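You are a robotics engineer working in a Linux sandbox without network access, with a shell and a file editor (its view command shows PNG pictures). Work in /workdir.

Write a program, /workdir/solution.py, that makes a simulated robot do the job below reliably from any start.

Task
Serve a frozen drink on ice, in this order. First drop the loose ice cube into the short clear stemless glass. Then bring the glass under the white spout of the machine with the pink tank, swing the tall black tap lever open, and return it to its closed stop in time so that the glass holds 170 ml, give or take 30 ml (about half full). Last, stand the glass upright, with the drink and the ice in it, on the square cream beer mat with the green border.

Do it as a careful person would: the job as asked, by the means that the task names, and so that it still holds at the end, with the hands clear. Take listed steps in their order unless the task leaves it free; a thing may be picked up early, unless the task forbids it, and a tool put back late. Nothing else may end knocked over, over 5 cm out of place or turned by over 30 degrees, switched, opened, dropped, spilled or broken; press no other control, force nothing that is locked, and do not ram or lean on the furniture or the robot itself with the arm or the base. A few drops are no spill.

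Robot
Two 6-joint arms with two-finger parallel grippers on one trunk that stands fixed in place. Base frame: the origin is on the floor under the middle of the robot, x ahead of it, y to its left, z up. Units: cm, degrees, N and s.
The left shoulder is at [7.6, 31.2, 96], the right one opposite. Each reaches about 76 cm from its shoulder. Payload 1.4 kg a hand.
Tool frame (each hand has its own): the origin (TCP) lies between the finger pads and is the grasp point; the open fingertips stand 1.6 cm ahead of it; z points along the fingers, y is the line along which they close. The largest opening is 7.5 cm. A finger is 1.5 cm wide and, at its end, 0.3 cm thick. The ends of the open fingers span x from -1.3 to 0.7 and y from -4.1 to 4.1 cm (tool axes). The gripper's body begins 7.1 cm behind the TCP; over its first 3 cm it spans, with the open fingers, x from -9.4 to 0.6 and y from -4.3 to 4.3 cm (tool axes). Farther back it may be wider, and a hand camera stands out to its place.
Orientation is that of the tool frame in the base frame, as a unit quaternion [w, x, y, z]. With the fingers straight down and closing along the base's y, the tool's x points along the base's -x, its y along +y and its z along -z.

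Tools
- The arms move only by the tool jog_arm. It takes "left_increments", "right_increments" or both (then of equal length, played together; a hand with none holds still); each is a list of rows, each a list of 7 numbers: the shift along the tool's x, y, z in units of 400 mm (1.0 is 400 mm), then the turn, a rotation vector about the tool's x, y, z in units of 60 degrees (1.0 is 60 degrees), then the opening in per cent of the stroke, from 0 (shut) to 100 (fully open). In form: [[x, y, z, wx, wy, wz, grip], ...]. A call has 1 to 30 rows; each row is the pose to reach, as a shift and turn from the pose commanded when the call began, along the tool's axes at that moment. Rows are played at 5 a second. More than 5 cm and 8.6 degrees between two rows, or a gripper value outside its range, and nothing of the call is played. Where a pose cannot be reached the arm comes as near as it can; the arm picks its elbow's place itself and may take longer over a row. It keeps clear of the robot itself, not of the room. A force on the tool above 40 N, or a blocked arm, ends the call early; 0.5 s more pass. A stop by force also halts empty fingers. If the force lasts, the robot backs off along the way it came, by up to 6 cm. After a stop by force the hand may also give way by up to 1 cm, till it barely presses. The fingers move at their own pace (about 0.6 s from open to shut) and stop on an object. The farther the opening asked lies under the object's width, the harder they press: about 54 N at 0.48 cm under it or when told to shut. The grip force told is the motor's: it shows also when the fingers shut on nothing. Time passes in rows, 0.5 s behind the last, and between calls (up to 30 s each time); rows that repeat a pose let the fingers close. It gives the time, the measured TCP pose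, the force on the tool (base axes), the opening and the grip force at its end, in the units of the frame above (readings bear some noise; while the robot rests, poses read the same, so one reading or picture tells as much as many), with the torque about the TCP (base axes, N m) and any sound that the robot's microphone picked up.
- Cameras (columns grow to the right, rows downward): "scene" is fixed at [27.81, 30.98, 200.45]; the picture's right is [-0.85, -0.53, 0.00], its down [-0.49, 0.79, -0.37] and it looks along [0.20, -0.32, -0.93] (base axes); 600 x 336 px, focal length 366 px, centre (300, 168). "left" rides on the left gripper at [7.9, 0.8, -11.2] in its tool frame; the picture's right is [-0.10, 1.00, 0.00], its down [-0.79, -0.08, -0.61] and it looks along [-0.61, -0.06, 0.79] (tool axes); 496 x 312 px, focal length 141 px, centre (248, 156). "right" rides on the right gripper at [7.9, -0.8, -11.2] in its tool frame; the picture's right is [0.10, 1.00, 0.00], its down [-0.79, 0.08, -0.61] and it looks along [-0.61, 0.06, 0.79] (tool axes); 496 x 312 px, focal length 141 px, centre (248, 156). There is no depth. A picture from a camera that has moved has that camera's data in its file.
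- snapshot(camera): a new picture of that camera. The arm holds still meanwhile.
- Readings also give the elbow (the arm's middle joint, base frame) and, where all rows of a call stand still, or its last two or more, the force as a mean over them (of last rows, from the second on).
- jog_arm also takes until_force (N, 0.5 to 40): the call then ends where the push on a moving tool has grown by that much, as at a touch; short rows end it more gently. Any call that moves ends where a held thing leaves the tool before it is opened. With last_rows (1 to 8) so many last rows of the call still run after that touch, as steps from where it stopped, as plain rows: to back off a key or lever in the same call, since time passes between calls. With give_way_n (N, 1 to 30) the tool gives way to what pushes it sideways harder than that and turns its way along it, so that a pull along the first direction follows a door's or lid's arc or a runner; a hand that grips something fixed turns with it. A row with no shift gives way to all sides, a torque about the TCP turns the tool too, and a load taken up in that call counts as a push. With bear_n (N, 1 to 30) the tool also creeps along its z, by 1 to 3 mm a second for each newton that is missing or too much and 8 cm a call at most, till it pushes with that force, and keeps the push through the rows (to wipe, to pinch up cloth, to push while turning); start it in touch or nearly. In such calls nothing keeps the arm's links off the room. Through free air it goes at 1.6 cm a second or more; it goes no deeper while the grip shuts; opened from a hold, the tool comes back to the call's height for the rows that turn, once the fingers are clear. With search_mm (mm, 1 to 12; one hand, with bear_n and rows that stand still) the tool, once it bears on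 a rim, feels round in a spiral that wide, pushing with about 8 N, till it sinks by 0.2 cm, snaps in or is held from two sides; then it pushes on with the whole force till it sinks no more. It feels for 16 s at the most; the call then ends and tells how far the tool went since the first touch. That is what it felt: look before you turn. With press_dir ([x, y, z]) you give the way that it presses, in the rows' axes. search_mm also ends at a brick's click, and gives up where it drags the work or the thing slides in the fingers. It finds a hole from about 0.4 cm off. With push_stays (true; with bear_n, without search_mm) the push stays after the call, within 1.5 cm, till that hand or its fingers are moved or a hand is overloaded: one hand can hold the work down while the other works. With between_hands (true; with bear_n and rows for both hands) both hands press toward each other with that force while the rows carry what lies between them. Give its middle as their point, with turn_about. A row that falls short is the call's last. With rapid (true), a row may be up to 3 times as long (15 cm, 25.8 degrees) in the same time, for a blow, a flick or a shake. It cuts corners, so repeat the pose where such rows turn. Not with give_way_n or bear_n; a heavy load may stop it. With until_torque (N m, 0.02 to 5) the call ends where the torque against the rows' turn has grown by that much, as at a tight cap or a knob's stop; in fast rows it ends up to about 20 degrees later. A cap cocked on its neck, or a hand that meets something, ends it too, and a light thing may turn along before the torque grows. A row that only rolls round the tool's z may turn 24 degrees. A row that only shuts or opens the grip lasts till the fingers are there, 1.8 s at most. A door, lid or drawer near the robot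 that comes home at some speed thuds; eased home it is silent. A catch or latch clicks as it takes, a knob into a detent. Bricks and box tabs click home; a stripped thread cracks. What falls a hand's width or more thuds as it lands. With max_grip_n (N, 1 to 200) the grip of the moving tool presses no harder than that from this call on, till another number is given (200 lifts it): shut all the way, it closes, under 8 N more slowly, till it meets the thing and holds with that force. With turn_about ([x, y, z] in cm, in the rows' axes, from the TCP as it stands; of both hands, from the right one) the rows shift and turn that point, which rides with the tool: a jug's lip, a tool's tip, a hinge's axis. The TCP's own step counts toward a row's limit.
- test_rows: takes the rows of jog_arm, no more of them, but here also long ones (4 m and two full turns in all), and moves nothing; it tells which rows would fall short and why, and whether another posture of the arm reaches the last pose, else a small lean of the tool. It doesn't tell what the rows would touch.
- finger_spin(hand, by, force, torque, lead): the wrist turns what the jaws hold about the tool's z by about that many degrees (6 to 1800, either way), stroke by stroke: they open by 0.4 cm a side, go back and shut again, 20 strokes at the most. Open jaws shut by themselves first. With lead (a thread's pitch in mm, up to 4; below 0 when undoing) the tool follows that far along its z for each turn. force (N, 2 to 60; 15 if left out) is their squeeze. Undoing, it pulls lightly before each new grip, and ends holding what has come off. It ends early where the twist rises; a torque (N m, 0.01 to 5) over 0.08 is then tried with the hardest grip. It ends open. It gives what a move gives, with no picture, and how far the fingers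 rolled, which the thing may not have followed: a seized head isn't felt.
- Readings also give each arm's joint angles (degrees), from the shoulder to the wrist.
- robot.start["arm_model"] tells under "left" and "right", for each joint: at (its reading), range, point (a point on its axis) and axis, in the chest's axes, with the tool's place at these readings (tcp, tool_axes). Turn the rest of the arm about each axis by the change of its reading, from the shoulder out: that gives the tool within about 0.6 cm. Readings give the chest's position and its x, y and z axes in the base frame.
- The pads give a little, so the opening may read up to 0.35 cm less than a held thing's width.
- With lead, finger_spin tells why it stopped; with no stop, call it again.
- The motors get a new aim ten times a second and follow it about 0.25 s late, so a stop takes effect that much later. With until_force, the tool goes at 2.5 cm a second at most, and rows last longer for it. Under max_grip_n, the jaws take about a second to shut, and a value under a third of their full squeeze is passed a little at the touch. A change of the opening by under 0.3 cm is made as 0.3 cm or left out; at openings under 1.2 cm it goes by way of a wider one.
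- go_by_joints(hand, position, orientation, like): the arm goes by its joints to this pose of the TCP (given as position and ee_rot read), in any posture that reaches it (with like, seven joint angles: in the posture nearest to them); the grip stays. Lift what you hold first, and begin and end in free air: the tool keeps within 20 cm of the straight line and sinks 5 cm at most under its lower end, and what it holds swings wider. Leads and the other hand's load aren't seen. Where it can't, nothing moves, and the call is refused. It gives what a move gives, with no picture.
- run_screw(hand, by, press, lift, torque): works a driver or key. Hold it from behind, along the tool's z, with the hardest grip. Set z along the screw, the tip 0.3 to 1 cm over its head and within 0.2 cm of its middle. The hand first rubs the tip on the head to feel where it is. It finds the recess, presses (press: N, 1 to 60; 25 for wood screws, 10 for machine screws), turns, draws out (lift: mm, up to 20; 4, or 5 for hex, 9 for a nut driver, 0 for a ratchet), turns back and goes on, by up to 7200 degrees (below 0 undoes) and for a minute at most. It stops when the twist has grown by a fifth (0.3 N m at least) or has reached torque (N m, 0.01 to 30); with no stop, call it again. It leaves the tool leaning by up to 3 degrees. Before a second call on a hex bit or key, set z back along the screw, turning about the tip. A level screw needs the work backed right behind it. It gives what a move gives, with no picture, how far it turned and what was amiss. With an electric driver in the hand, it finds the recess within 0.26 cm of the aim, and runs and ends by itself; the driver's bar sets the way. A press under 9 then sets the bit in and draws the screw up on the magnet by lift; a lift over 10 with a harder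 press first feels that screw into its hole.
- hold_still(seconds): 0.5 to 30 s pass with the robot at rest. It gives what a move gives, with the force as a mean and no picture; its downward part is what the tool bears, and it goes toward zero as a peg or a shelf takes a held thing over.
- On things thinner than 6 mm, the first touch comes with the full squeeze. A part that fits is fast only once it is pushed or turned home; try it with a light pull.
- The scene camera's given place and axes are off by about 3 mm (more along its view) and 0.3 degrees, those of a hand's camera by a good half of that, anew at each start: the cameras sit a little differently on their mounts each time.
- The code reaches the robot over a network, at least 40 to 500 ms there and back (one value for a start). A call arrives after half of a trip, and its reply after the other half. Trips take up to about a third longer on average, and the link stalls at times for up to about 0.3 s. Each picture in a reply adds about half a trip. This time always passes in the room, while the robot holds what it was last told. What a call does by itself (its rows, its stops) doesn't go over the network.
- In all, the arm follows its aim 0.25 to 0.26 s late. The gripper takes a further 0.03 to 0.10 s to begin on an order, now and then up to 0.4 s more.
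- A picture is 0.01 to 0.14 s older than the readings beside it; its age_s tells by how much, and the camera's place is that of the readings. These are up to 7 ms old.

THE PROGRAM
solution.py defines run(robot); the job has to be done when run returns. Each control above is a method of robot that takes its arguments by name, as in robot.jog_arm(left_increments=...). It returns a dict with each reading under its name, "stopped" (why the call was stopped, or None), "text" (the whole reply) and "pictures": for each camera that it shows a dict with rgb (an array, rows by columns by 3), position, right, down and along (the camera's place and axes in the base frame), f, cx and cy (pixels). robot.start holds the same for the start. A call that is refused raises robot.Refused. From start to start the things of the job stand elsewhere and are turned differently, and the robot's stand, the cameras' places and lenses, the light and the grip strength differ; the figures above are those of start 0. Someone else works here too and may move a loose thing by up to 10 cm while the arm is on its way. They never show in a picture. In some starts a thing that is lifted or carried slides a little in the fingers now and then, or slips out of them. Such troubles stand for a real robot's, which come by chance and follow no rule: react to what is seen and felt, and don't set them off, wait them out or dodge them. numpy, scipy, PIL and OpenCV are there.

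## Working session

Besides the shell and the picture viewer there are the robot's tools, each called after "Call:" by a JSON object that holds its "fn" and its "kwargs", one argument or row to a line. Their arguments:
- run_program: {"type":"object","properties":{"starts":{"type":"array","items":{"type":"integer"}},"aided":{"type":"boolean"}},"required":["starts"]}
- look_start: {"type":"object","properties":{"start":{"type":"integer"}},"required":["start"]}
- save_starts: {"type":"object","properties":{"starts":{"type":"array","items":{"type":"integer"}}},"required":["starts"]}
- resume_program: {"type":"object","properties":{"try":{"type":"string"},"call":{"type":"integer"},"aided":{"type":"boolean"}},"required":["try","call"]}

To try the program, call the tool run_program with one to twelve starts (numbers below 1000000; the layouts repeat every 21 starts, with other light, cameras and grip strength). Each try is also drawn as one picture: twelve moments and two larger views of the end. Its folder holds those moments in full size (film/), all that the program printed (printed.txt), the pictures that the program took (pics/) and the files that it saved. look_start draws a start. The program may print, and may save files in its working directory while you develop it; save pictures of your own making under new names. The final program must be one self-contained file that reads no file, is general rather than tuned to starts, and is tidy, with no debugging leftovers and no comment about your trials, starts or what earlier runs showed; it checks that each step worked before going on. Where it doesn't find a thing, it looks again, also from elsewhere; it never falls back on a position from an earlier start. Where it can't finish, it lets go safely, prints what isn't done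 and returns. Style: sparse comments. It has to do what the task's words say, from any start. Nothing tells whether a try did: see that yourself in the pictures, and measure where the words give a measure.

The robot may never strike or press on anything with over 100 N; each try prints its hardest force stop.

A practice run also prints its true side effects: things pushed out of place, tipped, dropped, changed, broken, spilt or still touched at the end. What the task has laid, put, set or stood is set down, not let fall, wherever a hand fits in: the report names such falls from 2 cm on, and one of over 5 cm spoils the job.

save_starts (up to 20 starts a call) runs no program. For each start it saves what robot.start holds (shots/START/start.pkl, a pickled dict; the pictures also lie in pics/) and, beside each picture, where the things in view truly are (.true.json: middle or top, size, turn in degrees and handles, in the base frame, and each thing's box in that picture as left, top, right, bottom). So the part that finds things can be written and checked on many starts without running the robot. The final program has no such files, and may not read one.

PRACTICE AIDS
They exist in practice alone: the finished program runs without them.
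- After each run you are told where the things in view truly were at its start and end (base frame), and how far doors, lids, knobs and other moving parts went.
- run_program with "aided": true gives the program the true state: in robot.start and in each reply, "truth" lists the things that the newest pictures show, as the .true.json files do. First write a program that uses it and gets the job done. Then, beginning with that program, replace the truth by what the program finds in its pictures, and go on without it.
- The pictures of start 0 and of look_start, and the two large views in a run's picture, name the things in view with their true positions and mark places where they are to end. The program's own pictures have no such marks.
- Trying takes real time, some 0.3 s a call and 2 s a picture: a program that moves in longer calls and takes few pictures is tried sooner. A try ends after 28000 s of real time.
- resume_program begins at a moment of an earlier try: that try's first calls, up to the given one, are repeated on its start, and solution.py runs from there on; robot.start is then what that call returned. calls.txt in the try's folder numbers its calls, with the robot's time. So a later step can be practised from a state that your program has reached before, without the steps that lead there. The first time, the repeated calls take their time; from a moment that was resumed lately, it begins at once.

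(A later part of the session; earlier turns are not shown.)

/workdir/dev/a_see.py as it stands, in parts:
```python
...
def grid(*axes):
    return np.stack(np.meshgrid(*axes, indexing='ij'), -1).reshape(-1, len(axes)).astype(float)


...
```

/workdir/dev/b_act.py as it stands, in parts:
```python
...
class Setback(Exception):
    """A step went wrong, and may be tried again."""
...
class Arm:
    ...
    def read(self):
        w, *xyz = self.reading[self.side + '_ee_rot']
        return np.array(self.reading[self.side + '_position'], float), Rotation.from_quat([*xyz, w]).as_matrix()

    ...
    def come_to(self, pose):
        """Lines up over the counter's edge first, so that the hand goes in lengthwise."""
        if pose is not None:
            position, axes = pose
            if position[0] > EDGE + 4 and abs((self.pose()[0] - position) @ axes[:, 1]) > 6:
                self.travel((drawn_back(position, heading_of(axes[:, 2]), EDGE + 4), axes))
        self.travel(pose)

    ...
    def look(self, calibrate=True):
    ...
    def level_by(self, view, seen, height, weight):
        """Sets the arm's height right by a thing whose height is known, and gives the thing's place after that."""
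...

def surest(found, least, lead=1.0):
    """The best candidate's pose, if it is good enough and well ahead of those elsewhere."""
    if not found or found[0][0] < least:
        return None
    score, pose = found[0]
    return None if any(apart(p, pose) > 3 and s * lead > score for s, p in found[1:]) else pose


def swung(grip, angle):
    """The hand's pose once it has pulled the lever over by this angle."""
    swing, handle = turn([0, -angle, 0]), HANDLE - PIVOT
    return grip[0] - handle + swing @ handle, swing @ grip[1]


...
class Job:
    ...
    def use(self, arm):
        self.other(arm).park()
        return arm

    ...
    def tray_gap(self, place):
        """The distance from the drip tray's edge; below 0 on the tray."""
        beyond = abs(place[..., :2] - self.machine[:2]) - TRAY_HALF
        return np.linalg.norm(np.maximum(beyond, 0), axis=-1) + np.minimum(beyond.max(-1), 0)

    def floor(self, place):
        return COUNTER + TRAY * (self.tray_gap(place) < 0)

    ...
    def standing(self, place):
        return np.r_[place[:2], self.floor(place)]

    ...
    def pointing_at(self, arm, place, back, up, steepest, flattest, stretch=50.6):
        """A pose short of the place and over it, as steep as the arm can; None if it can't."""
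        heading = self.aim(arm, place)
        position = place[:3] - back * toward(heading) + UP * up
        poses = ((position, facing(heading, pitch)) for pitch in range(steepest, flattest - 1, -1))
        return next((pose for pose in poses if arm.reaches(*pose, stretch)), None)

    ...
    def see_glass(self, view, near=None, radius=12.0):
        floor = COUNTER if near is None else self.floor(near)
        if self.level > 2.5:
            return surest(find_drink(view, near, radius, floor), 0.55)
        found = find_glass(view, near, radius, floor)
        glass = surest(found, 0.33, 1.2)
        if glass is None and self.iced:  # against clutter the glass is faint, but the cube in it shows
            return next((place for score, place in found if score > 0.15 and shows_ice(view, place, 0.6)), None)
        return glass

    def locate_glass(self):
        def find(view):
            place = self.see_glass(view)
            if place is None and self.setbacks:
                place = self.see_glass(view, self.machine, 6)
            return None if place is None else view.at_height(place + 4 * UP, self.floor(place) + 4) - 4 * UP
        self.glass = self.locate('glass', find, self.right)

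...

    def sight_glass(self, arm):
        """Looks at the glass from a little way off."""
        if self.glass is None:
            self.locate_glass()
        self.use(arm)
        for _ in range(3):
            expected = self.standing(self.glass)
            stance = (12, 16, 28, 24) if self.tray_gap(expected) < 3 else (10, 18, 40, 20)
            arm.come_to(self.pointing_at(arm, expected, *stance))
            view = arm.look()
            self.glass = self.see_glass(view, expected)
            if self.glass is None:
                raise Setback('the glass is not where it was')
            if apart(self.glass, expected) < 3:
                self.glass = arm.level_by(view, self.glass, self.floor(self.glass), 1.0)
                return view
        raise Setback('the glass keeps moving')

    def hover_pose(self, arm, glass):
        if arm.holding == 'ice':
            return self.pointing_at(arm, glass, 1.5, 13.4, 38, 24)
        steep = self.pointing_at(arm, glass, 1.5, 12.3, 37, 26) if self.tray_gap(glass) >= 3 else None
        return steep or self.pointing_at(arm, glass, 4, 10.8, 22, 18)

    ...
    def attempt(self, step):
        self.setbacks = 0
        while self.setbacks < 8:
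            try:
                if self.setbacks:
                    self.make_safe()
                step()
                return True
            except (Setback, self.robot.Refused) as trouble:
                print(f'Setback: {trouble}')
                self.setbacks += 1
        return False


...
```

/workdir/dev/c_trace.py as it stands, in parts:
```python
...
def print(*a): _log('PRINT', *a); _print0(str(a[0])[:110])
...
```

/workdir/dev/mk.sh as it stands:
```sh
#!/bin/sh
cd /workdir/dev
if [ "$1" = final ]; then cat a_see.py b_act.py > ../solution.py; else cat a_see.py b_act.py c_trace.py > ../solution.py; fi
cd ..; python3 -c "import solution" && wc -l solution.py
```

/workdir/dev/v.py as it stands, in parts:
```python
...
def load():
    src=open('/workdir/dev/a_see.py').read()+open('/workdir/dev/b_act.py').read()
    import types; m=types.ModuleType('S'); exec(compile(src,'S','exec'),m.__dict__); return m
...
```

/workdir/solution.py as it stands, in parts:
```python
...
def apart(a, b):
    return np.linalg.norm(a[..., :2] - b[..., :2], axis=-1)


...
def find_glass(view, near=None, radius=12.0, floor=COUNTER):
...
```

```bash
cd /workdir && cp dev/b_act.py dev/b_act.bak3 && python3 - <<'EOF'
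p='dev/b_act.py'
s=open(p).read()
old=s[s.index('def surest('):s.index('def swung(')]
new='''def surest(found, least):
    """The best candidate's pose, if it is good enough."""
    return found[0][1] if found and found[0][0] >= least else None


def agreed(found, least):
    """The mean of the leading candidates, if they are good enough and lie close together."""
    if surest(found, least) is None:
        return None
    scores, places = map(np.array, zip(*found))
    weights = np.maximum(1.2 * scores - scores[0], 0)
    mean = weights @ places / weights.sum()
    return mean if apart(places[weights > 0], mean).max() < 2.2 else None


'''
s=s.replace(old,new)
s=s.replace("glass = surest(found, 0.33, 1.2)","glass = agreed(found, 0.33)")
old=s[s.index('    def sight_glass('):s.index('    def hover_pose(')]
new='''    def sight_glass(self, arm):
        """Looks at the glass from a little way off; after setbacks, against another background."""
        if self.glass is None:
            self.locate_glass()
        self.use(arm)
        shift = self.setbacks // 2 % 3
        for _ in range(3):
            expected = self.standing(self.glass)
            back, up, *pitches = (12, 16, 28, 24) if self.tray_gap(expected) < 3 else (10, 18, 40, 20)
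            arm.come_to(self.pointing_at(arm, expected, back + shift, up + 2 * shift, *pitches))
            view = arm.look()
            self.glass = self.see_glass(view, expected)
            if self.glass is None and self.setbacks > 1 and not self.level:
                self.glass = agreed(find_glass(view, expected, 2.0, expected[2]), 0.26)
            if self.glass is None:
                raise Setback('the glass is not where it was')
            if apart(self.glass, expected) < 3:
                self.glass = arm.level_by(view, self.glass, self.floor(self.glass), 1.0)
                return view
        raise Setback('the glass keeps moving')

'''
s=s.replace(old,new)
s=s.replace("while self.setbacks < 8:","while self.setbacks < 12:")
open(p,'w').write(s)
EOF
grep -n "surest(.*,.*,.*)" dev/b_act.py dev/c_trace.py; sh dev/mk.sh final; awk 'length>120' solution.py; python3 -m pyflakes solution.py 2>/dev/null; python3 -c "import solution"; diff dev/final_1.py solution.py
```

```text
dev/b_act.py:344:            return surest(find_drink(view, near, radius, floor), 0.55)
dev/b_act.py:371:        machine = surest(find_machine(view, near), 0.5)
dev/b_act.py:582:        ice = surest(find_ice(view, near), 0.76 if self.setbacks > 1 else 0.82)
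1246 solution.py
620,622c620,627
< def surest(found, least, lead=1.0):
<     """The best candidate's pose, if it is good enough and well ahead of those elsewhere."""
<     if not found or found[0][0] < least:
---
> def surest(found, least):
>     """The best candidate's pose, if it is good enough."""
>     return found[0][1] if found and found[0][0] >= least else None
> 
> 
> def agreed(found, least):
>     """The mean of the leading candidates, if they are good enough and lie close together."""
>     if surest(found, least) is None:
624,625c629,632
<     score, pose = found[0]
<     return None if any(apart(p, pose) > 3 and s * lead > score for s, p in found[1:]) else pose
---
>     scores, places = map(np.array, zip(*found))
>     weights = np.maximum(1.2 * scores - scores[0], 0)
>     mean = weights @ places / weights.sum()
>     return mean if apart(places[weights > 0], mean).max() < 2.2 else None
719c726
<         glass = surest(found, 0.33, 1.2)
---
>         glass = agreed(found, 0.33)
778c785
<         """Looks at the glass from a little way off."""
---
>         """Looks at the glass from a little way off; after setbacks, against another background."""
781a789
>         shift = self.setbacks // 2 % 3
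784,785c792,793
<             stance = (12, 16, 28, 24) if self.tray_gap(expected) < 3 else (10, 18, 40, 20)
<             arm.come_to(self.pointing_at(arm, expected, *stance))
---
>             back, up, *pitches = (12, 16, 28, 24) if self.tray_gap(expected) < 3 else (10, 18, 40, 20)
>             arm.come_to(self.pointing_at(arm, expected, back + shift, up + 2 * shift, *pitches))
787a796,797
>             if self.glass is None and self.setbacks > 1 and not self.level:
>                 self.glass = agreed(find_glass(view, expected, 2.0, expected[2]), 0.26)
1210c1220
<         while self.setbacks < 8:
---
>         while self.setbacks < 12:
```

```bash
cd /workdir && sed -i 's/self.setbacks > 1 and not self.level:/self.setbacks > 1 and not self.iced:/' dev/b_act.py && sh dev/mk.sh final && cat > dev/t8.py <<'EOF'
import sys; sys.path.insert(0,'/workdir')
import numpy as np, solution as S
class R: start={'left_ee_rot':[0,0,1,0],'right_ee_rot':[0,0,1,0],'left_position':[30,30,90],'right_position':[30,-30,90]}
for mx,ty in ((62,-19),(67,-34),(67,-19)):
    j=S.Job(R); j.machine=np.array([mx,ty,90.])
    for arm in (j.left,j.right):
        n=np.zeros(3,int); lost=[]
        for p in S.grid(np.arange(48,74,2),np.arange(-36,36,2),[90]):
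            e=j.standing(p)
            if S.apart(e,arm.foot)>72: continue
            back,up,*pit=(12,16,28,24) if j.tray_gap(e)<3 else (10,18,40,20)
            ok=[j.pointing_at(arm,e,back+s,up+2*s,*pit) is not None for s in range(3)]
            n+=ok
            if ok[0] and not all(ok): lost.append(e[:2].tolist())
        print(mx,ty,arm.side,n,lost[:8])
EOF
python3 dev/t8.py
```

```text
1246 solution.py
62 -19 left [331 331 331] []
62 -19 right [344 344 344] []
67 -34 left [331 331 331] []
67 -34 right [344 344 344] []
67 -19 left [331 331 331] []
67 -19 right [344 344 344] []
```

Call:
{"fn": "run_program", "kwargs": {
  "starts": [166,167,168,169,170,171,172,173,174,175,184,205]
}}

```text
start 166: the program ran to its end; ended at 371 s after 223 calls; force stops 0; side effects: none; picture: runs/053_start166/film.png
truly, at the start (base frame, cm): ice cube middle [47.2, 30.3, 91.2], turned -100.0 degrees; juice glass middle [58.1, 1.5, 94.6], turned 121.0 degrees; beer mat middle [61.3, 19.7, 90.1], turned -122.0 degrees; finished riesling bottle middle [55.0, 55.0, 105.1], turned -90.0 degrees; wine valve stopper middle [56.0, 39.1, 91.5], turned 90.0 degrees; tongs middle [55.5, 75.3, 91.5], turned 100.0 degrees; frozen drink machine chill switch middle [66.3, -26.5, 109.4], turned to -20.0 degrees (shut -20.0, open 20.0); frozen drink machine stir switch middle [66.3, -11.5, 109.4], turned to -20.0 degrees (shut -20.0, open 20.0); wine valve stopper middle [66.0, 39.1, 91.5], turned 90.0 degrees; cup cabinet top drawer middle [63.5, -55.0, 69.2], slid to 0.0 (shut 0.0, open 38.0); lid middle [55.0, 55.0, 119.5], turned -90.0 degrees; wine dispenser red wine button middle [67.3, -45.5, 113.8], slid to -0.0 (shut 0.0, open 0.3); frozen drink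 tap middle [59.2, -19.0, 126.5], turned to -0.0 degrees (shut 0.0, open 35.0)
truly, at the end (base frame, cm): juice glass middle [62.0, 19.5, 94.8], turned 147.0 degrees; beer mat middle [61.4, 19.7, 90.1], turned -121.0 degrees; wine valve stopper middle [56.0, 39.1, 91.5], turned 90.0 degrees; finished riesling bottle middle [55.0, 55.0, 105.1], turned -90.0 degrees; lid middle [55.0, 55.0, 119.5], turned -90.0 degrees; frozen drink machine chill switch middle [66.3, -26.5, 109.4], turned to -20.0 degrees (shut -20.0, open 20.0); frozen drink tap middle [59.2, -19.0, 126.5], turned to -0.0 degrees (shut 0.0, open 35.0); wine dispenser red wine button middle [67.3, -45.5, 113.8], slid to -0.0 (shut 0.0, open 0.3); wine valve stopper middle [66.0, 39.1, 91.5], turned 90.0 degrees; frozen drink machine stir switch middle [66.3, -11.5, 109.4], turned to -20.0 degrees (shut -20.0, open 20.0); wine dispenser size dial middle [66.2, -62.0, 118.5], turned to 60.0 degrees (shut 0.0, open 120.0)
truly, parts that move: frozen drink machine chill switch turns from -20 (shut) to 20 (open) degrees: -20 at the start, -20 to -20 on the way, -20 at the end; frozen drink machine stir switch turns from -20 (shut) to 20 (open) degrees: -20 at the start, -20 to -20 on the way, -20 at the end; cup cabinet top drawer slides from 0 (shut) to 380 (open) mm: 0 at the start, 0 to 0 on the way, 0 at the end; wine dispenser red wine button slides from 0 (shut) to 3 (open) mm: -0 at the start, -0 to -0 on the way, -0 at the end; frozen drink tap turns from 0 (shut) to 35 (open) degrees: -0 at the start, -0 to 32.5 on the way, -0 at the end; wine dispenser size dial turns from 0 (shut) to 120 (open) degrees: 60 at the start, 60 to 60 on the way, 60 at the end; soda carbonator head slides from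 0 (shut) to 40 (open) mm: 1.2 at the start, 1.2 to 1.2 on the way, 1.2 at the end; glass froster frost button slides from 0 (shut) to 3 (open) mm: -0 at the start, -0 to -0 on the way, -0 at the end
Served about 165 ml on ice.

start 167: the program ran to its end; ended at 362 s after 183 calls; force stops 0; side effects: none; picture: runs/053_start167/film.png
truly, at the start (base frame, cm): ice cube middle [65.1, 27.2, 91.2], turned 147.0 degrees; juice glass middle [52.2, 7.0, 94.6], turned -60.0 degrees; beer mat middle [65.0, 10.0, 90.1], turned 11.0 degrees; wine valve stopper middle [56.0, 38.3, 91.5], turned 90.0 degrees; wine valve stopper middle [66.0, 38.3, 91.5], turned 90.0 degrees; finished riesling bottle middle [55.0, 55.0, 105.1], turned -90.0 degrees; frozen drink machine stir switch middle [66.3, -11.5, 109.4], turned to -20.0 degrees (shut -20.0, open 20.0); cup cabinet top drawer middle [63.5, -55.0, 69.2], slid to 0.0 (shut 0.0, open 38.0); lid middle [55.0, 55.0, 119.5], turned -90.0 degrees; mixer cabinet left door middle [48.9, 38.7, 47.0], turned to 0.0 degrees (shut 0.0, open 100.0); frozen drink tap middle [59.2, -19.0, 126.5], turned to -0.0 degrees (shut 0.0, open 35.0)
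truly, at the end (base frame, cm): juice glass middle [64.9, 9.9, 94.8], turned -52.0 degrees; beer mat middle [65.1, 9.9, 90.1], turned 11.0 degrees; wine valve stopper middle [56.0, 38.3, 91.5], turned 90.0 degrees; lid middle [55.0, 55.0, 119.5], turned -90.0 degrees; finished riesling bottle middle [55.0, 55.0, 105.1], turned -90.0 degrees; frozen drink machine chill switch middle [66.3, -26.5, 109.4], turned to -20.0 degrees (shut -20.0, open 20.0); frozen drink tap middle [59.2, -19.0, 126.5], turned to -0.0 degrees (shut 0.0, open 35.0); wine dispenser red wine button middle [67.3, -45.5, 113.8], slid to -0.0 (shut 0.0, open 0.3); wine valve stopper middle [66.0, 38.3, 91.5], turned 90.0 degrees; frozen drink machine stir switch middle [66.3, -11.5, 109.4], turned to -20.0 degrees (shut -20.0, open 20.0); wine dispenser size dial middle [66.2, -62.0, 118.5], turned to 60.0 degrees (shut 0.0, open 120.0)
truly, parts that move: frozen drink machine stir switch turns from -20 (shut) to 20 (open) degrees: -20 at the start, -20 to -20 on the way, -20 at the end; cup cabinet top drawer slides from 0 (shut) to 380 (open) mm: 0 at the start, 0 to 0 on the way, 0 at the end; mixer cabinet left door turns from 0 (shut) to 100 (open) degrees: 0 at the start, 0 to 0 on the way, 0 at the end; frozen drink tap turns from 0 (shut) to 35 (open) degrees: -0 at the start, -0 to 35 on the way, -0 at the end; frozen drink machine chill switch turns from -20 (shut) to 20 (open) degrees: -20 at the start, -20 to -20 on the way, -20 at the end; wine dispenser red wine button slides from 0 (shut) to 3 (open) mm: -0 at the start, -0 to -0 on the way, -0 at the end; wine dispenser size dial turns from 0 (shut) to 120 (open) degrees: 60 at the start, 60 to 60 on the way, 60 at the end; soda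 carbonator head slides from 0 (shut) to 40 (open) mm: 1.2 at the start, 1.2 to 1.2 on the way, 1.2 at the end
Served about 154 ml on ice.

start 168: the program ran to its end; ended at 359 s after 195 calls; force stops 0; side effects: none; picture: runs/053_start168/film.png
truly, at the start (base frame, cm): ice cube middle [46.6, 26.1, 91.2], turned -70.0 degrees; juice glass middle [54.0, -4.7, 94.6], turned -44.0 degrees; beer mat middle [61.4, 15.0, 90.1], turned 112.0 degrees; finished riesling bottle middle [55.0, 50.0, 105.1], turned -90.0 degrees; tongs middle [55.5, 70.3, 91.5], turned 100.0 degrees; wine valve stopper middle [59.7, 38.0, 91.5], turned 90.0 degrees; frozen drink machine chill switch middle [66.3, -31.5, 109.4], turned to -20.0 degrees (shut -20.0, open 20.0); frozen drink machine stir switch middle [66.3, -16.5, 109.4], turned to -20.0 degrees (shut -20.0, open 20.0); lid middle [55.0, 50.0, 119.5], turned -90.0 degrees; wine valve stopper middle [69.7, 38.0, 91.5], turned 90.0 degrees; cutlery cabinet top drawer middle [65.4, 77.5, 74.4], slid to 0.0 (shut 0.0, open 38.0); cup cabinet top drawer middle [63.5, -60.0, 69.2], slid to 0.0 (shut 0.0, open 38.0); frozen drink tap middle [59.2, -24.0, 126.5], turned to -0.0 degrees (shut 0.0, open 35.0)
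truly, at the end (base frame, cm): juice glass middle [61.2, 14.8, 94.8], turned -25.0 degrees; beer mat middle [61.4, 15.0, 90.1], turned 112.0 degrees; lid middle [55.0, 50.0, 119.5], turned -90.0 degrees; finished riesling bottle middle [55.0, 50.0, 105.1], turned -90.0 degrees; frozen drink tap middle [59.2, -24.0, 126.5], turned to -0.0 degrees (shut 0.0, open 35.0); frozen drink machine chill switch middle [66.3, -31.5, 109.4], turned to -20.0 degrees (shut -20.0, open 20.0); wine valve stopper middle [59.7, 38.0, 91.5], turned 90.0 degrees; frozen drink machine stir switch middle [66.3, -16.5, 109.4], turned to -20.0 degrees (shut -20.0, open 20.0); wine dispenser red wine button middle [67.3, -50.5, 113.8], slid to -0.0 (shut 0.0, open 0.3); wine valve stopper middle [69.7, 38.0, 91.5], turned 90.0 degrees
truly, parts that move: frozen drink machine chill switch turns from -20 (shut) to 20 (open) degrees: -20 at the start, -20 to -20 on the way, -20 at the end; frozen drink machine stir switch turns from -20 (shut) to 20 (open) degrees: -20 at the start, -20 to -20 on the way, -20 at the end; cutlery cabinet top drawer slides from 0 (shut) to 380 (open) mm: 0 at the start, 0 to 0 on the way, 0 at the end; cup cabinet top drawer slides from 0 (shut) to 380 (open) mm: 0 at the start, 0 to 0 on the way, 0 at the end; frozen drink tap turns from 0 (shut) to 35 (open) degrees: -0 at the start, -0 to 32.9 on the way, -0 at the end; wine dispenser red wine button slides from 0 (shut) to 3 (open) mm: -0 at the start, -0 to -0 on the way, -0 at the end; soda carbonator head slides from 0 (shut) to 40 (open) mm: 1.2 at the start, 1.2 to 1.2 on the way, 1.2 at the end; wine dispenser size dial turns from 0 (shut) to 120 (open) degrees: 60 at the start, 60 to 60 on the way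, 60 at the end
Served about 170 ml on ice.

start 169: the program ran to its end; ended at 417 s after 222 calls; force stops 0; side effects: none; picture: runs/053_start169/film.png
truly, at the start (base frame, cm): ice cube middle [64.6, 20.6, 91.2], turned -109.0 degrees; juice glass middle [69.3, -12.5, 94.6], turned -59.0 degrees; beer mat middle [60.4, 3.4, 90.1], turned -115.0 degrees; finished riesling bottle middle [55.0, 40.0, 105.1], turned -90.0 degrees; wine valve stopper middle [62.1, 28.0, 91.5], turned 90.0 degrees; wine valve stopper middle [72.1, 28.0, 91.5], turned 90.0 degrees; tongs middle [55.5, 60.3, 91.5], turned 100.0 degrees; frozen drink machine stir switch middle [66.3, -26.5, 109.4], turned to -20.0 degrees (shut -20.0, open 20.0); lid middle [55.0, 40.0, 119.5], turned -90.0 degrees; frozen drink tap middle [59.2, -34.0, 126.5], turned to -0.0 degrees (shut 0.0, open 35.0); mixer cabinet left door middle [48.9, 23.7, 47.0], turned to 0.0 degrees (shut 0.0, open 100.0); mixer cabinet right door middle [48.9, -18.7, 47.0], turned to 0.0 degrees (shut 0.0, open 100.0)
truly, at the end (base frame, cm): juice glass middle [61.0, 4.0, 94.8], turned -40.0 degrees; beer mat middle [60.6, 3.4, 90.1], turned -115.0 degrees; lid middle [55.0, 40.0, 119.5], turned -90.0 degrees; finished riesling bottle middle [55.0, 40.0, 105.1], turned -90.0 degrees; frozen drink tap middle [59.2, -34.0, 126.5], turned to -0.0 degrees (shut 0.0, open 35.0); frozen drink machine stir switch middle [66.3, -26.5, 109.4], turned to -20.0 degrees (shut -20.0, open 20.0); wine valve stopper middle [62.1, 28.0, 91.5], turned 90.0 degrees; wine valve stopper middle [72.1, 28.0, 91.5], turned 90.0 degrees
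truly, parts that move: frozen drink machine stir switch turns from -20 (shut) to 20 (open) degrees: -20 at the start, -20 to -20 on the way, -20 at the end; frozen drink tap turns from 0 (shut) to 35 (open) degrees: -0 at the start, -0 to 28.2 on the way, -0 at the end; mixer cabinet left door turns from 0 (shut) to 100 (open) degrees: 0 at the start, 0 to 0 on the way, 0 at the end; mixer cabinet right door turns from 0 (shut) to 100 (open) degrees: 0 at the start, 0 to 0 on the way, 0 at the end; frozen drink machine chill switch turns from -20 (shut) to 20 (open) degrees: -20 at the start, -20 to -20 on the way, -20 at the end; wine dispenser red wine button slides from 0 (shut) to 3 (open) mm: -0 at the start, -0 to -0 on the way, -0 at the end; soda carbonator head slides from 0 (shut) to 40 (open) mm: 1.2 at the start, 1.2 to 1.2 on the way, 1.2 at the end; wine vacuum pump head slides from 0 (shut) to 40 (open) mm: 0.2 at the start, 0.2 to 0.2 on the way, 0.2 at the end
Served about 159 ml on ice.

start 170: the program ran to its end; ended at 341 s after 216 calls; force stops 0; side effects: none; picture: runs/053_start170/film.png
truly, at the start (base frame, cm): ice cube middle [50.9, 15.0, 91.2], turned 158.0 degrees; juice glass middle [49.6, -3.6, 94.6], turned -113.0 degrees; beer mat middle [60.9, 14.2, 90.1], turned 58.0 degrees; finished riesling bottle middle [55.0, 45.0, 105.1], turned -90.0 degrees; frozen drink machine stir switch middle [66.3, -21.5, 109.4], turned to -20.0 degrees (shut -20.0, open 20.0); lid middle [55.0, 45.0, 119.5], turned -90.0 degrees; tongs middle [55.5, 65.3, 91.5], turned 100.0 degrees; mixer cabinet left door middle [48.9, 28.7, 47.0], turned to 0.0 degrees (shut 0.0, open 100.0); frozen drink tap middle [59.2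, -29.0, 126.5], turned to -0.0 degrees (shut 0.0, open 35.0)
truly, at the end (base frame, cm): juice glass middle [60.5, 14.1, 94.8], turned -96.0 degrees; beer mat middle [60.9, 14.2, 90.1], turned 58.0 degrees; lid middle [55.0, 45.0, 119.5], turned -90.0 degrees; finished riesling bottle middle [55.0, 45.0, 105.1], turned -90.0 degrees; frozen drink tap middle [59.2, -29.0, 126.5], turned to -0.0 degrees (shut 0.0, open 35.0); wine valve stopper middle [58.4, 33.0, 91.5], turned 90.0 degrees; frozen drink machine chill switch middle [66.3, -36.5, 109.4], turned to -20.0 degrees (shut -20.0, open 20.0); frozen drink machine stir switch middle [66.3, -21.5, 109.4], turned to -20.0 degrees (shut -20.0, open 20.0); wine dispenser red wine button middle [67.3, -55.5, 113.8], slid to -0.0 (shut 0.0, open 0.3); glass froster frost button middle [74.4, 41.0, 115.2], slid to -0.0 (shut 0.0, open 0.3)
truly, parts that move: frozen drink machine stir switch turns from -20 (shut) to 20 (open) degrees: -20 at the start, -20 to -20 on the way, -20 at the end; mixer cabinet left door turns from 0 (shut) to 100 (open) degrees: 0 at the start, 0 to 0 on the way, 0 at the end; frozen drink tap turns from 0 (shut) to 35 (open) degrees: -0 at the start, -0 to 29.2 on the way, -0 at the end; glass froster frost button slides from 0 (shut) to 3 (open) mm: -0 at the start, -0 to -0 on the way, -0 at the end; soda carbonator head slides from 0 (shut) to 40 (open) mm: 1.2 at the start, 1.2 to 1.2 on the way, 1.2 at the end; frozen drink machine chill switch turns from -20 (shut) to 20 (open) degrees: -20 at the start, -20 to -20 on the way, -20 at the end; wine dispenser red wine button slides from 0 (shut) to 3 (open) mm: -0 at the start, -0 to -0 on the way, -0 at the end; wine dispenser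 size dial turns from 0 (shut) to 120 (open) degrees: 60 at the start, 60 to 60 on the way, 60 at the end
Setback: the glass slips
Served about 163 ml on ice.

start 171: the program ran to its end; ended at 296 s after 162 calls; force stops 0; side effects: none; picture: runs/053_start171/film.png
truly, at the start (base frame, cm): ice cube middle [48.5, 15.5, 91.2], turned -65.0 degrees; juice glass middle [49.6, 3.8, 94.6], turned 86.0 degrees; beer mat middle [64.8, 1.0, 90.1], turned 44.0 degrees; wine valve stopper middle [56.0, 37.4, 91.5], turned 90.0 degrees; wine valve stopper middle [66.0, 37.4, 91.5], turned 90.0 degrees; finished riesling bottle middle [55.0, 55.0, 105.1], turned -90.0 degrees; cup cabinet top drawer middle [63.5, -55.0, 69.2], slid to 0.0 (shut 0.0, open 38.0); mixer cabinet left door middle [48.9, 38.7, 47.0], turned to 0.0 degrees (shut 0.0, open 100.0); frozen drink tap middle [59.2, -19.0, 126.5], turned to -0.0 degrees (shut 0.0, open 35.0)
truly, at the end (base frame, cm): juice glass middle [65.6, 1.4, 94.8], turned 79.0 degrees; beer mat middle [65.0, 1.1, 90.1], turned 44.0 degrees; wine valve stopper middle [56.0, 37.4, 91.5], turned 90.0 degrees; frozen drink tap middle [59.2, -19.0, 126.5], turned to -0.0 degrees (shut 0.0, open 35.0); wine dispenser red wine button middle [67.3, -45.5, 113.8], slid to -0.0 (shut 0.0, open 0.3); wine valve stopper middle [66.0, 37.4, 91.5], turned 90.0 degrees; wine dispenser size dial middle [66.2, -62.0, 118.5], turned to 60.0 degrees (shut 0.0, open 120.0)
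truly, parts that move: cup cabinet top drawer slides from 0 (shut) to 380 (open) mm: 0 at the start, 0 to 0 on the way, 0 at the end; mixer cabinet left door turns from 0 (shut) to 100 (open) degrees: 0 at the start, 0 to 0 on the way, 0 at the end; frozen drink tap turns from 0 (shut) to 35 (open) degrees: -0 at the start, -0 to 31.4 on the way, -0 at the end; frozen drink machine chill switch turns from -20 (shut) to 20 (open) degrees: -20 at the start, -20 to -20 on the way, -20 at the end; frozen drink machine stir switch turns from -20 (shut) to 20 (open) degrees: -20 at the start, -20 to -20 on the way, -20 at the end; wine dispenser red wine button slides from 0 (shut) to 3 (open) mm: -0 at the start, -0 to -0 on the way, -0 at the end; wine dispenser size dial turns from 0 (shut) to 120 (open) degrees: 60 at the start, 60 to 60 on the way, 60 at the end; soda carbonator head slides from 0 (shut) to 40 (open) mm: 1.2 at the start, 1.2 to 1.2 on the way, 1.2 at the end
Served about 177 ml on ice.

start 172: the program ran to its end; ended at 365 s after 201 calls; force stops 0; side effects: none; picture: runs/053_start172/film.png
truly, at the start (base frame, cm): ice cube middle [62.6, 27.1, 91.2], turned 142.0 degrees; juice glass middle [55.1, 15.5, 94.6], turned -145.0 degrees; beer mat middle [69.4, 18.1, 90.1], turned 105.0 degrees; wine valve stopper middle [60.1, 43.0, 91.5], turned 90.0 degrees; finished riesling bottle middle [55.0, 55.0, 105.1], turned -90.0 degrees; wine valve stopper middle [70.1, 43.0, 91.5], turned 90.0 degrees; frozen drink machine chill switch middle [66.3, -26.5, 109.4], turned to -20.0 degrees (shut -20.0, open 20.0); frozen drink machine stir switch middle [66.3, -11.5, 109.4], turned to -20.0 degrees (shut -20.0, open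 20.0); cup cabinet top drawer middle [63.5, -55.0, 69.2], slid to 0.0 (shut 0.0, open 38.0); lid middle [55.0, 55.0, 119.5], turned -90.0 degrees; mixer cabinet left door middle [48.9, 38.7, 47.0], turned to 0.0 degrees (shut 0.0, open 100.0); frozen drink tap middle [59.2, -19.0, 126.5], turned to -0.0 degrees (shut 0.0, open 35.0)
truly, at the end (base frame, cm): juice glass middle [69.8, 18.1, 94.8], turned -133.0 degrees; beer mat middle [69.5, 18.1, 90.1], turned 105.0 degrees; lid middle [55.0, 55.0, 119.5], turned -90.0 degrees; finished riesling bottle middle [55.0, 55.0, 105.1], turned -90.0 degrees; frozen drink machine chill switch middle [66.3, -26.5, 109.4], turned to -20.0 degrees (shut -20.0, open 20.0); frozen drink tap middle [59.2, -19.0, 126.5], turned to -0.0 degrees (shut 0.0, open 35.0); wine dispenser red wine button middle [67.3, -45.5, 113.8], slid to -0.0 (shut 0.0, open 0.3); frozen drink machine stir switch middle [66.3, -11.5, 109.4], turned to -20.0 degrees (shut -20.0, open 20.0); wine valve stopper middle [70.1, 43.0, 91.5], turned 90.0 degrees
truly, parts that move: frozen drink machine chill switch turns from -20 (shut) to 20 (open) degrees: -20 at the start, -20 to -20 on the way, -20 at the end; frozen drink machine stir switch turns from -20 (shut) to 20 (open) degrees: -20 at the start, -20 to -20 on the way, -20 at the end; cup cabinet top drawer slides from 0 (shut) to 380 (open) mm: 0 at the start, 0 to 0 on the way, 0 at the end; mixer cabinet left door turns from 0 (shut) to 100 (open) degrees: 0 at the start, 0 to 0 on the way, 0 at the end; frozen drink tap turns from 0 (shut) to 35 (open) degrees: -0 at the start, -0 to 30.9 on the way, -0 at the end; wine dispenser size dial turns from 0 (shut) to 120 (open) degrees: 60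 at the start, 60 to 60 on the way, 60 at the end; wine dispenser red wine button slides from 0 (shut) to 3 (open) mm: -0 at the start, -0 to -0 on the way, -0 at the end; glass froster frost button slides from 0 (shut) to 3 (open) mm: -0 at the start, -0 to -0 on the way, -0 at the end
Served about 167 ml on ice.

start 173: the program ran to its end; ended at 452 s after 272 calls; force stops 0; side effects: none; picture: runs/053_start173/film.png
truly, at the start (base frame, cm): ice cube middle [62.7, 31.4, 91.2], turned -81.0 degrees; juice glass middle [65.2, -4.3, 94.6], turned 149.0 degrees; beer mat middle [57.5, 22.4, 90.1], turned -73.0 degrees; wine valve stopper middle [56.0, 41.1, 91.5], turned 90.0 degrees; finished riesling bottle middle [55.0, 50.0, 105.1], turned -90.0 degrees; wine valve stopper middle [66.0, 41.1, 91.5], turned 90.0 degrees; frozen drink machine stir switch middle [66.3, -16.5, 109.4], turned to -20.0 degrees (shut -20.0, open 20.0); lid middle [55.0, 50.0, 119.5], turned -90.0 degrees; tongs middle [55.5, 70.3, 91.5], turned 100.0 degrees; cup cabinet top drawer middle [63.5, -60.0, 69.2], slid to 0.0 (shut 0.0, open 38.0); frozen drink tap middle [59.2, -24.0, 126.5], turned to -0.0 degrees (shut 0.0, open 35.0); mixer cabinet left door middle [48.9, 33.7, 47.0], turned to 0.0 degrees (shut 0.0, open 100.0)
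truly, at the end (base frame, cm): juice glass middle [57.6, 22.3, 94.8], turned 169.0 degrees; beer mat middle [57.5, 22.4, 90.1], turned -73.0 degrees; finished riesling bottle middle [55.0, 50.0, 105.1], turned -90.0 degrees; lid middle [55.0, 50.0, 119.5], turned -90.0 degrees; wine valve stopper middle [56.0, 41.1, 91.5], turned 90.0 degrees; frozen drink tap middle [59.2, -24.0, 126.5], turned to -0.0 degrees (shut 0.0, open 35.0); frozen drink machine chill switch middle [66.3, -31.5, 109.4], turned to -20.0 degrees (shut -20.0, open 20.0); frozen drink machine stir switch middle [66.3, -16.5, 109.4], turned to -20.0 degrees (shut -20.0, open 20.0); wine dispenser red wine button middle [67.3, -50.5, 113.8], slid to -0.0 (shut 0.0, open 0.3); wine valve stopper middle [66.0, 41.1, 91.5], turned 90.0 degrees
truly, parts that move: frozen drink machine stir switch turns from -20 (shut) to 20 (open) degrees: -20 at the start, -20 to -20 on the way, -20 at the end; cup cabinet top drawer slides from 0 (shut) to 380 (open) mm: 0 at the start, 0 to 0 on the way, 0 at the end; frozen drink tap turns from 0 (shut) to 35 (open) degrees: -0 at the start, -0 to 33.3 on the way, -0 at the end; mixer cabinet left door turns from 0 (shut) to 100 (open) degrees: 0 at the start, 0 to 0 on the way, 0 at the end; frozen drink machine chill switch turns from -20 (shut) to 20 (open) degrees: -20 at the start, -20 to -20 on the way, -20 at the end; wine dispenser red wine button slides from 0 (shut) to 3 (open) mm: -0 at the start, -0 to -0 on the way, -0 at the end; soda carbonator head slides from 0 (shut) to 40 (open) mm: 1.2 at the start, 1.2 to 1.2 on the way, 1.2 at the end; glass froster frost button slides from 0 (shut) to 3 (open) mm: -0 at the start, -0 to -0 on the way, -0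 at the end
Setback: the glass slips
Setback: the glass slips
Served about 171 ml on ice.

start 174: the program ran to its end; ended at 531 s after 301 calls; force stops 0; side effects: juice glass is still touched; picture: runs/053_start174/film.png
truly, at the start (base frame, cm): ice cube middle [54.1, 10.6, 91.2], turned 45.0 degrees; juice glass middle [54.8, 3.1, 94.6], turned -91.0 degrees; beer mat middle [67.7, 10.6, 90.1], turned -89.0 degrees; wine valve stopper middle [56.0, 28.4, 91.5], turned 90.0 degrees; finished riesling bottle middle [55.0, 45.0, 105.1], turned -90.0 degrees; wine valve stopper middle [66.0, 28.4, 91.5], turned 90.0 degrees; frozen drink machine chill switch middle [66.3, -36.5, 109.4], turned to -20.0 degrees (shut -20.0, open 20.0); lid middle [55.0, 45.0, 119.5], turned -90.0 degrees; tongs middle [55.5, 65.3, 91.5], turned 100.0 degrees; mixer cabinet left door middle [48.9, 28.7, 47.0], turned to 0.0 degrees (shut 0.0, open 100.0); frozen drink tap middle [59.2, -29.0, 126.5], turned to -0.0 degrees (shut 0.0, open 35.0)
truly, at the end (base frame, cm): juice glass middle [34.5, 32.7, 104.7], turned -59.0 degrees; beer mat middle [67.7, 10.6, 90.1], turned -89.0 degrees; finished riesling bottle middle [55.0, 45.0, 105.1], turned -90.0 degrees; lid middle [55.0, 45.0, 119.5], turned -90.0 degrees; wine valve stopper middle [56.0, 28.4, 91.5], turned 90.0 degrees; frozen drink tap middle [59.2, -29.0, 126.5], turned to -0.0 degrees (shut 0.0, open 35.0); frozen drink machine chill switch middle [66.3, -36.5, 109.4], turned to -20.0 degrees (shut -20.0, open 20.0); frozen drink machine stir switch middle [66.3, -21.5, 109.4], turned to -20.0 degrees (shut -20.0, open 20.0); wine valve stopper middle [66.0, 28.4, 91.5],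 turned 90.0 degrees; wine dispenser red wine button middle [67.3, -55.5, 113.8], slid to -0.0 (shut 0.0, open 0.3); tongs middle [55.5, 65.3, 91.5], turned 100.0 degrees
truly, parts that move: frozen drink machine chill switch turns from -20 (shut) to 20 (open) degrees: -20 at the start, -20 to -20 on the way, -20 at the end; mixer cabinet left door turns from 0 (shut) to 100 (open) degrees: 0 at the start, 0 to 0 on the way, 0 at the end; frozen drink tap turns from 0 (shut) to 35 (open) degrees: -0 at the start, -0 to 34.1 on the way, -0 at the end; frozen drink machine stir switch turns from -20 (shut) to 20 (open) degrees: -20 at the start, -20 to -20 on the way, -20 at the end; wine dispenser red wine button slides from 0 (shut) to 3 (open) mm: -0 at the start, -0 to -0 on the way, -0 at the end; soda carbonator head slides from 0 (shut) to 40 (open) mm: 1.2 at the start, 1.2 to 1.2 on the way, 1.2 at the end; glass froster frost button slides from 0 (shut) to 3 (open) mm: -0 at the start, -0 to -0 on the way, -0 at the end; wine vacuum pump head slides from 0 (shut) to 40 (open) mm: 0.2 at the start, 0.2 to 0.2 on the way, 0.2 at the end
Setback: the left arm stopped in row 11 (left hand): the held thing left the tool; the commanded pose is now the measured one
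Setback: the mat is not where it was
Setback: the mat is not where it was
Setback: the mat is not where it was
Setback: the mat is not where it was
Setback: the mat is not where it was
Setback: the mat is not where it was
Setback: the mat is not where it was
Setback: the mat is not where it was
Setback: the mat is not where it was
Setback: the mat is not where it was
Setback: the mat is not where it was
Not done: stand the glass on the mat

start 175: the program ran to its end; ended at 410 s after 236 calls; force stops 0; side effects: none; picture: runs/053_start175/film.png
truly, at the start (base frame, cm): ice cube middle [50.5, 21.2, 91.2], turned 78.0 degrees; juice glass middle [54.3, 1.6, 94.6], turned 22.0 degrees; beer mat middle [67.4, 18.1, 90.1], turned 177.0 degrees; wine valve stopper middle [57.4, 38.0, 91.5], turned 90.0 degrees; finished riesling bottle middle [55.0, 50.0, 105.1], turned -90.0 degrees; frozen drink machine chill switch middle [66.3, -31.5, 109.4], turned to -20.0 degrees (shut -20.0, open 20.0); frozen drink machine stir switch middle [66.3, -16.5, 109.4], turned to -20.0 degrees (shut -20.0, open 20.0); lid middle [55.0, 50.0, 119.5], turned -90.0 degrees; tongs middle [55.5, 70.3, 91.5], turned 100.0 degrees; wine dispenser red wine button middle [67.3, -50.5, 113.8], slid to -0.0 (shut 0.0, open 0.3); cup cabinet top drawer middle [63.5, -60.0, 69.2], slid to 0.0 (shut 0.0, open 38.0); frozen drink tap middle [59.2, -24.0, 126.5], turned to -0.0 degrees (shut 0.0, open 35.0); mixer cabinet left door middle [48.9, 33.7, 47.0], turned to 0.0 degrees (shut 0.0, open 100.0)
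truly, at the end (base frame, cm): juice glass middle [67.5, 18.1, 94.8], turned 26.0 degrees; beer mat middle [67.4, 18.1, 90.1], turned 177.0 degrees; wine valve stopper middle [47.4, 38.0, 91.5], turned 90.0 degrees; finished riesling bottle middle [55.0, 50.0, 105.1], turned -90.0 degrees; lid middle [55.0, 50.0, 119.5], turned -90.0 degrees; wine valve stopper middle [57.4, 38.0, 91.5], turned 90.0 degrees; frozen drink tap middle [59.2, -24.0, 126.5], turned to -0.0 degrees (shut 0.0, open 35.0); frozen drink machine chill switch middle [66.3, -31.5, 109.4], turned to -20.0 degrees (shut -20.0, open 20.0); frozen drink machine stir switch middle [66.3, -16.5, 109.4], turned to -20.0 degrees (shut -20.0, open 20.0); wine dispenser red wine button middle [67.3, -50.5, 113.8], slid to -0.0 (shut 0.0, open 0.3); glass froster frost button middle [73.4, 46.0, 115.2], slid to -0.0 (shut 0.0, open 0.3); tongs middle [55.5, 70.3, 91.5], turned 100.0 degrees
truly, parts that move: frozen drink machine chill switch turns from -20 (shut) to 20 (open) degrees: -20 at the start, -20 to -20 on the way, -20 at the end; frozen drink machine stir switch turns from -20 (shut) to 20 (open) degrees: -20 at the start, -20 to -20 on the way, -20 at the end; wine dispenser red wine button slides from 0 (shut) to 3 (open) mm: -0 at the start, -0 to -0 on the way, -0 at the end; cup cabinet top drawer slides from 0 (shut) to 380 (open) mm: 0 at the start, 0 to 0 on the way, 0 at the end; frozen drink tap turns from 0 (shut) to 35 (open) degrees: -0 at the start, -0 to 33.5 on the way, -0 at the end; mixer cabinet left door turns from 0 (shut) to 100 (open) degrees: 0 at the start, 0 to 0 on the way, 0 at the end; soda carbonator head slides from 0 (shut) to 40 (open) mm: 1.2 at the start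, 1.2 to 1.2 on the way, 1.2 at the end; glass froster frost button slides from 0 (shut) to 3 (open) mm: -0 at the start, -0 to -0 on the way, -0 at the end
Setback: the right arm stopped in row 7 (right hand): the held thing left the tool; the commanded pose is now the measured one
Served about 173 ml on ice.

start 184: the program ran to its end; ended at 275 s after 156 calls; force stops 0; side effects: none; picture: runs/053_start184/film.png
truly, at the start (base frame, cm): ice cube middle [57.0, 25.1, 91.2], turned -114.0 degrees; juice glass middle [49.3, -16.4, 94.6], turned -18.0 degrees; beer mat middle [59.4, 11.0, 90.1], turned 31.0 degrees; wine valve stopper middle [50.7, 33.0, 91.5], turned 90.0 degrees; wine valve stopper middle [60.7, 33.0, 91.5], turned 90.0 degrees; finished riesling bottle middle [55.0, 45.0, 105.1], turned -90.0 degrees; frozen drink machine chill switch middle [66.3, -36.5, 109.4], turned to -20.0 degrees (shut -20.0, open 20.0); frozen drink machine stir switch middle [66.3, -21.5, 109.4], turned to -20.0 degrees (shut -20.0, open 20.0); lid middle [55.0, 45.0, 119.5], turned -90.0 degrees; tongs middle [55.5, 65.3, 91.5], turned 100.0 degrees; mixer cabinet left door middle [48.9, 28.7, 47.0], turned to 0.0 degrees (shut 0.0, open 100.0); frozen drink tap middle [59.2, -29.0, 126.5], turned to -0.0 degrees (shut 0.0, open 35.0)
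truly, at the end (base frame, cm): juice glass middle [60.5, 11.6, 94.8], turned 2.0 degrees; beer mat middle [59.8, 11.3, 90.1], turned 31.0 degrees; lid middle [55.0, 45.0, 119.5], turned -90.0 degrees; finished riesling bottle middle [55.0, 45.0, 105.1], turned -90.0 degrees; wine valve stopper middle [50.7, 33.0, 91.5], turned 90.0 degrees; frozen drink tap middle [59.2, -29.0, 126.5], turned to -0.0 degrees (shut 0.0, open 35.0); frozen drink machine chill switch middle [66.3, -36.5, 109.4], turned to -20.0 degrees (shut -20.0, open 20.0); wine valve stopper middle [60.7, 33.0, 91.5], turned 90.0 degrees; frozen drink machine stir switch middle [66.3, -21.5, 109.4], turned to -20.0 degrees (shut -20.0, open 20.0); wine dispenser red wine button middle [67.3, -55.5, 113.8], slid to -0.0 (shut 0.0, open 0.3); glass froster frost button middle [76.7, 41.0, 115.2], slid to -0.0 (shut 0.0, open 0.3); tongs middle [55.5, 65.3, 91.5], turned 100.0 degrees
truly, parts that move: frozen drink machine chill switch turns from -20 (shut) to 20 (open) degrees: -20 at the start, -20 to -20 on the way, -20 at the end; frozen drink machine stir switch turns from -20 (shut) to 20 (open) degrees: -20 at the start, -20 to -20 on the way, -20 at the end; mixer cabinet left door turns from 0 (shut) to 100 (open) degrees: 0 at the start, 0 to 0 on the way, 0 at the end; frozen drink tap turns from 0 (shut) to 35 (open) degrees: -0 at the start, -0 to 35 on the way, -0 at the end; wine dispenser red wine button slides from 0 (shut) to 3 (open) mm: -0 at the start, -0 to -0 on the way, -0 at the end; glass froster frost button slides from 0 (shut) to 3 (open) mm: -0 at the start, -0 to -0 on the way, -0 at the end; soda carbonator head slides from 0 (shut) to 40 (open) mm: 1.2 at the start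, 1.2 to 1.2 on the way, 1.2 at the end; ice crusher crank turns from 0 (shut) to 360 (open) degrees: -0 at the start, -0 to -0 on the way, -0 at the end
Served about 164 ml on ice.

start 205: the program ran to its end; ended at 283 s after 166 calls; force stops 0; side effects: none; picture: runs/053_start205/film.png
truly, at the start (base frame, cm): ice cube middle [57.0, 25.1, 91.2], turned -114.0 degrees; juice glass middle [49.3, -16.4, 94.6], turned -18.0 degrees; beer mat middle [59.4, 11.0, 90.1], turned 31.0 degrees; wine valve stopper middle [60.7, 33.0, 91.5], turned 90.0 degrees; finished riesling bottle middle [55.0, 45.0, 105.1], turned -90.0 degrees; frozen drink machine chill switch middle [66.3, -36.5, 109.4], turned to -20.0 degrees (shut -20.0, open 20.0); frozen drink machine stir switch middle [66.3, -21.5, 109.4], turned to -20.0 degrees (shut -20.0, open 20.0); lid middle [55.0, 45.0, 119.5], turned -90.0 degrees; tongs middle [55.5, 65.3, 91.5], turned 100.0 degrees; mixer cabinet left door middle [48.9, 28.7, 47.0], turned to 0.0 degrees (shut 0.0, open 100.0); frozen drink tap middle [59.2, -29.0, 126.5], turned to -0.0 degrees (shut 0.0, open 35.0)
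truly, at the end (base frame, cm): juice glass middle [60.6, 11.4, 94.8], turned 3.0 degrees; beer mat middle [59.7, 11.2, 90.1], turned 31.0 degrees; lid middle [55.0, 45.0, 119.5], turned -90.0 degrees; finished riesling bottle middle [55.0, 45.0, 105.1], turned -90.0 degrees; wine valve stopper middle [50.7, 33.0, 91.5], turned 90.0 degrees; frozen drink tap middle [59.2, -29.0, 126.5], turned to -0.0 degrees (shut 0.0, open 35.0); frozen drink machine chill switch middle [66.3, -36.5, 109.4], turned to -20.0 degrees (shut -20.0, open 20.0); wine valve stopper middle [60.7, 33.0, 91.5], turned 90.0 degrees; frozen drink machine stir switch middle [66.3, -21.5, 109.4], turned to -20.0 degrees (shut -20.0, open 20.0); wine dispenser red wine button middle [67.3, -55.5, 113.8], slid to -0.0 (shut 0.0, open 0.3); glass froster frost button middle [76.7, 41.0, 115.2], slid to -0.0 (shut 0.0, open 0.3); tongs middle [55.5, 65.3, 91.5], turned 100.0 degrees
truly, parts that move: frozen drink machine chill switch turns from -20 (shut) to 20 (open) degrees: -20 at the start, -20 to -20 on the way, -20 at the end; frozen drink machine stir switch turns from -20 (shut) to 20 (open) degrees: -20 at the start, -20 to -20 on the way, -20 at the end; mixer cabinet left door turns from 0 (shut) to 100 (open) degrees: 0 at the start, 0 to 0 on the way, 0 at the end; frozen drink tap turns from 0 (shut) to 35 (open) degrees: -0 at the start, -0 to 35 on the way, -0 at the end; glass froster frost button slides from 0 (shut) to 3 (open) mm: -0 at the start, -0 to -0 on the way, -0 at the end; wine dispenser red wine button slides from 0 (shut) to 3 (open) mm: -0 at the start, -0 to -0 on the way, -0 at the end; soda carbonator head slides from 0 (shut) to 40 (open) mm: 1.2 at the start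, 1.2 to 1.2 on the way, 1.2 at the end; ice crusher crank turns from 0 (shut) to 360 (open) degrees: -0 at the start, -0 to -0 on the way, -0 at the end
Served about 174 ml on ice.
```

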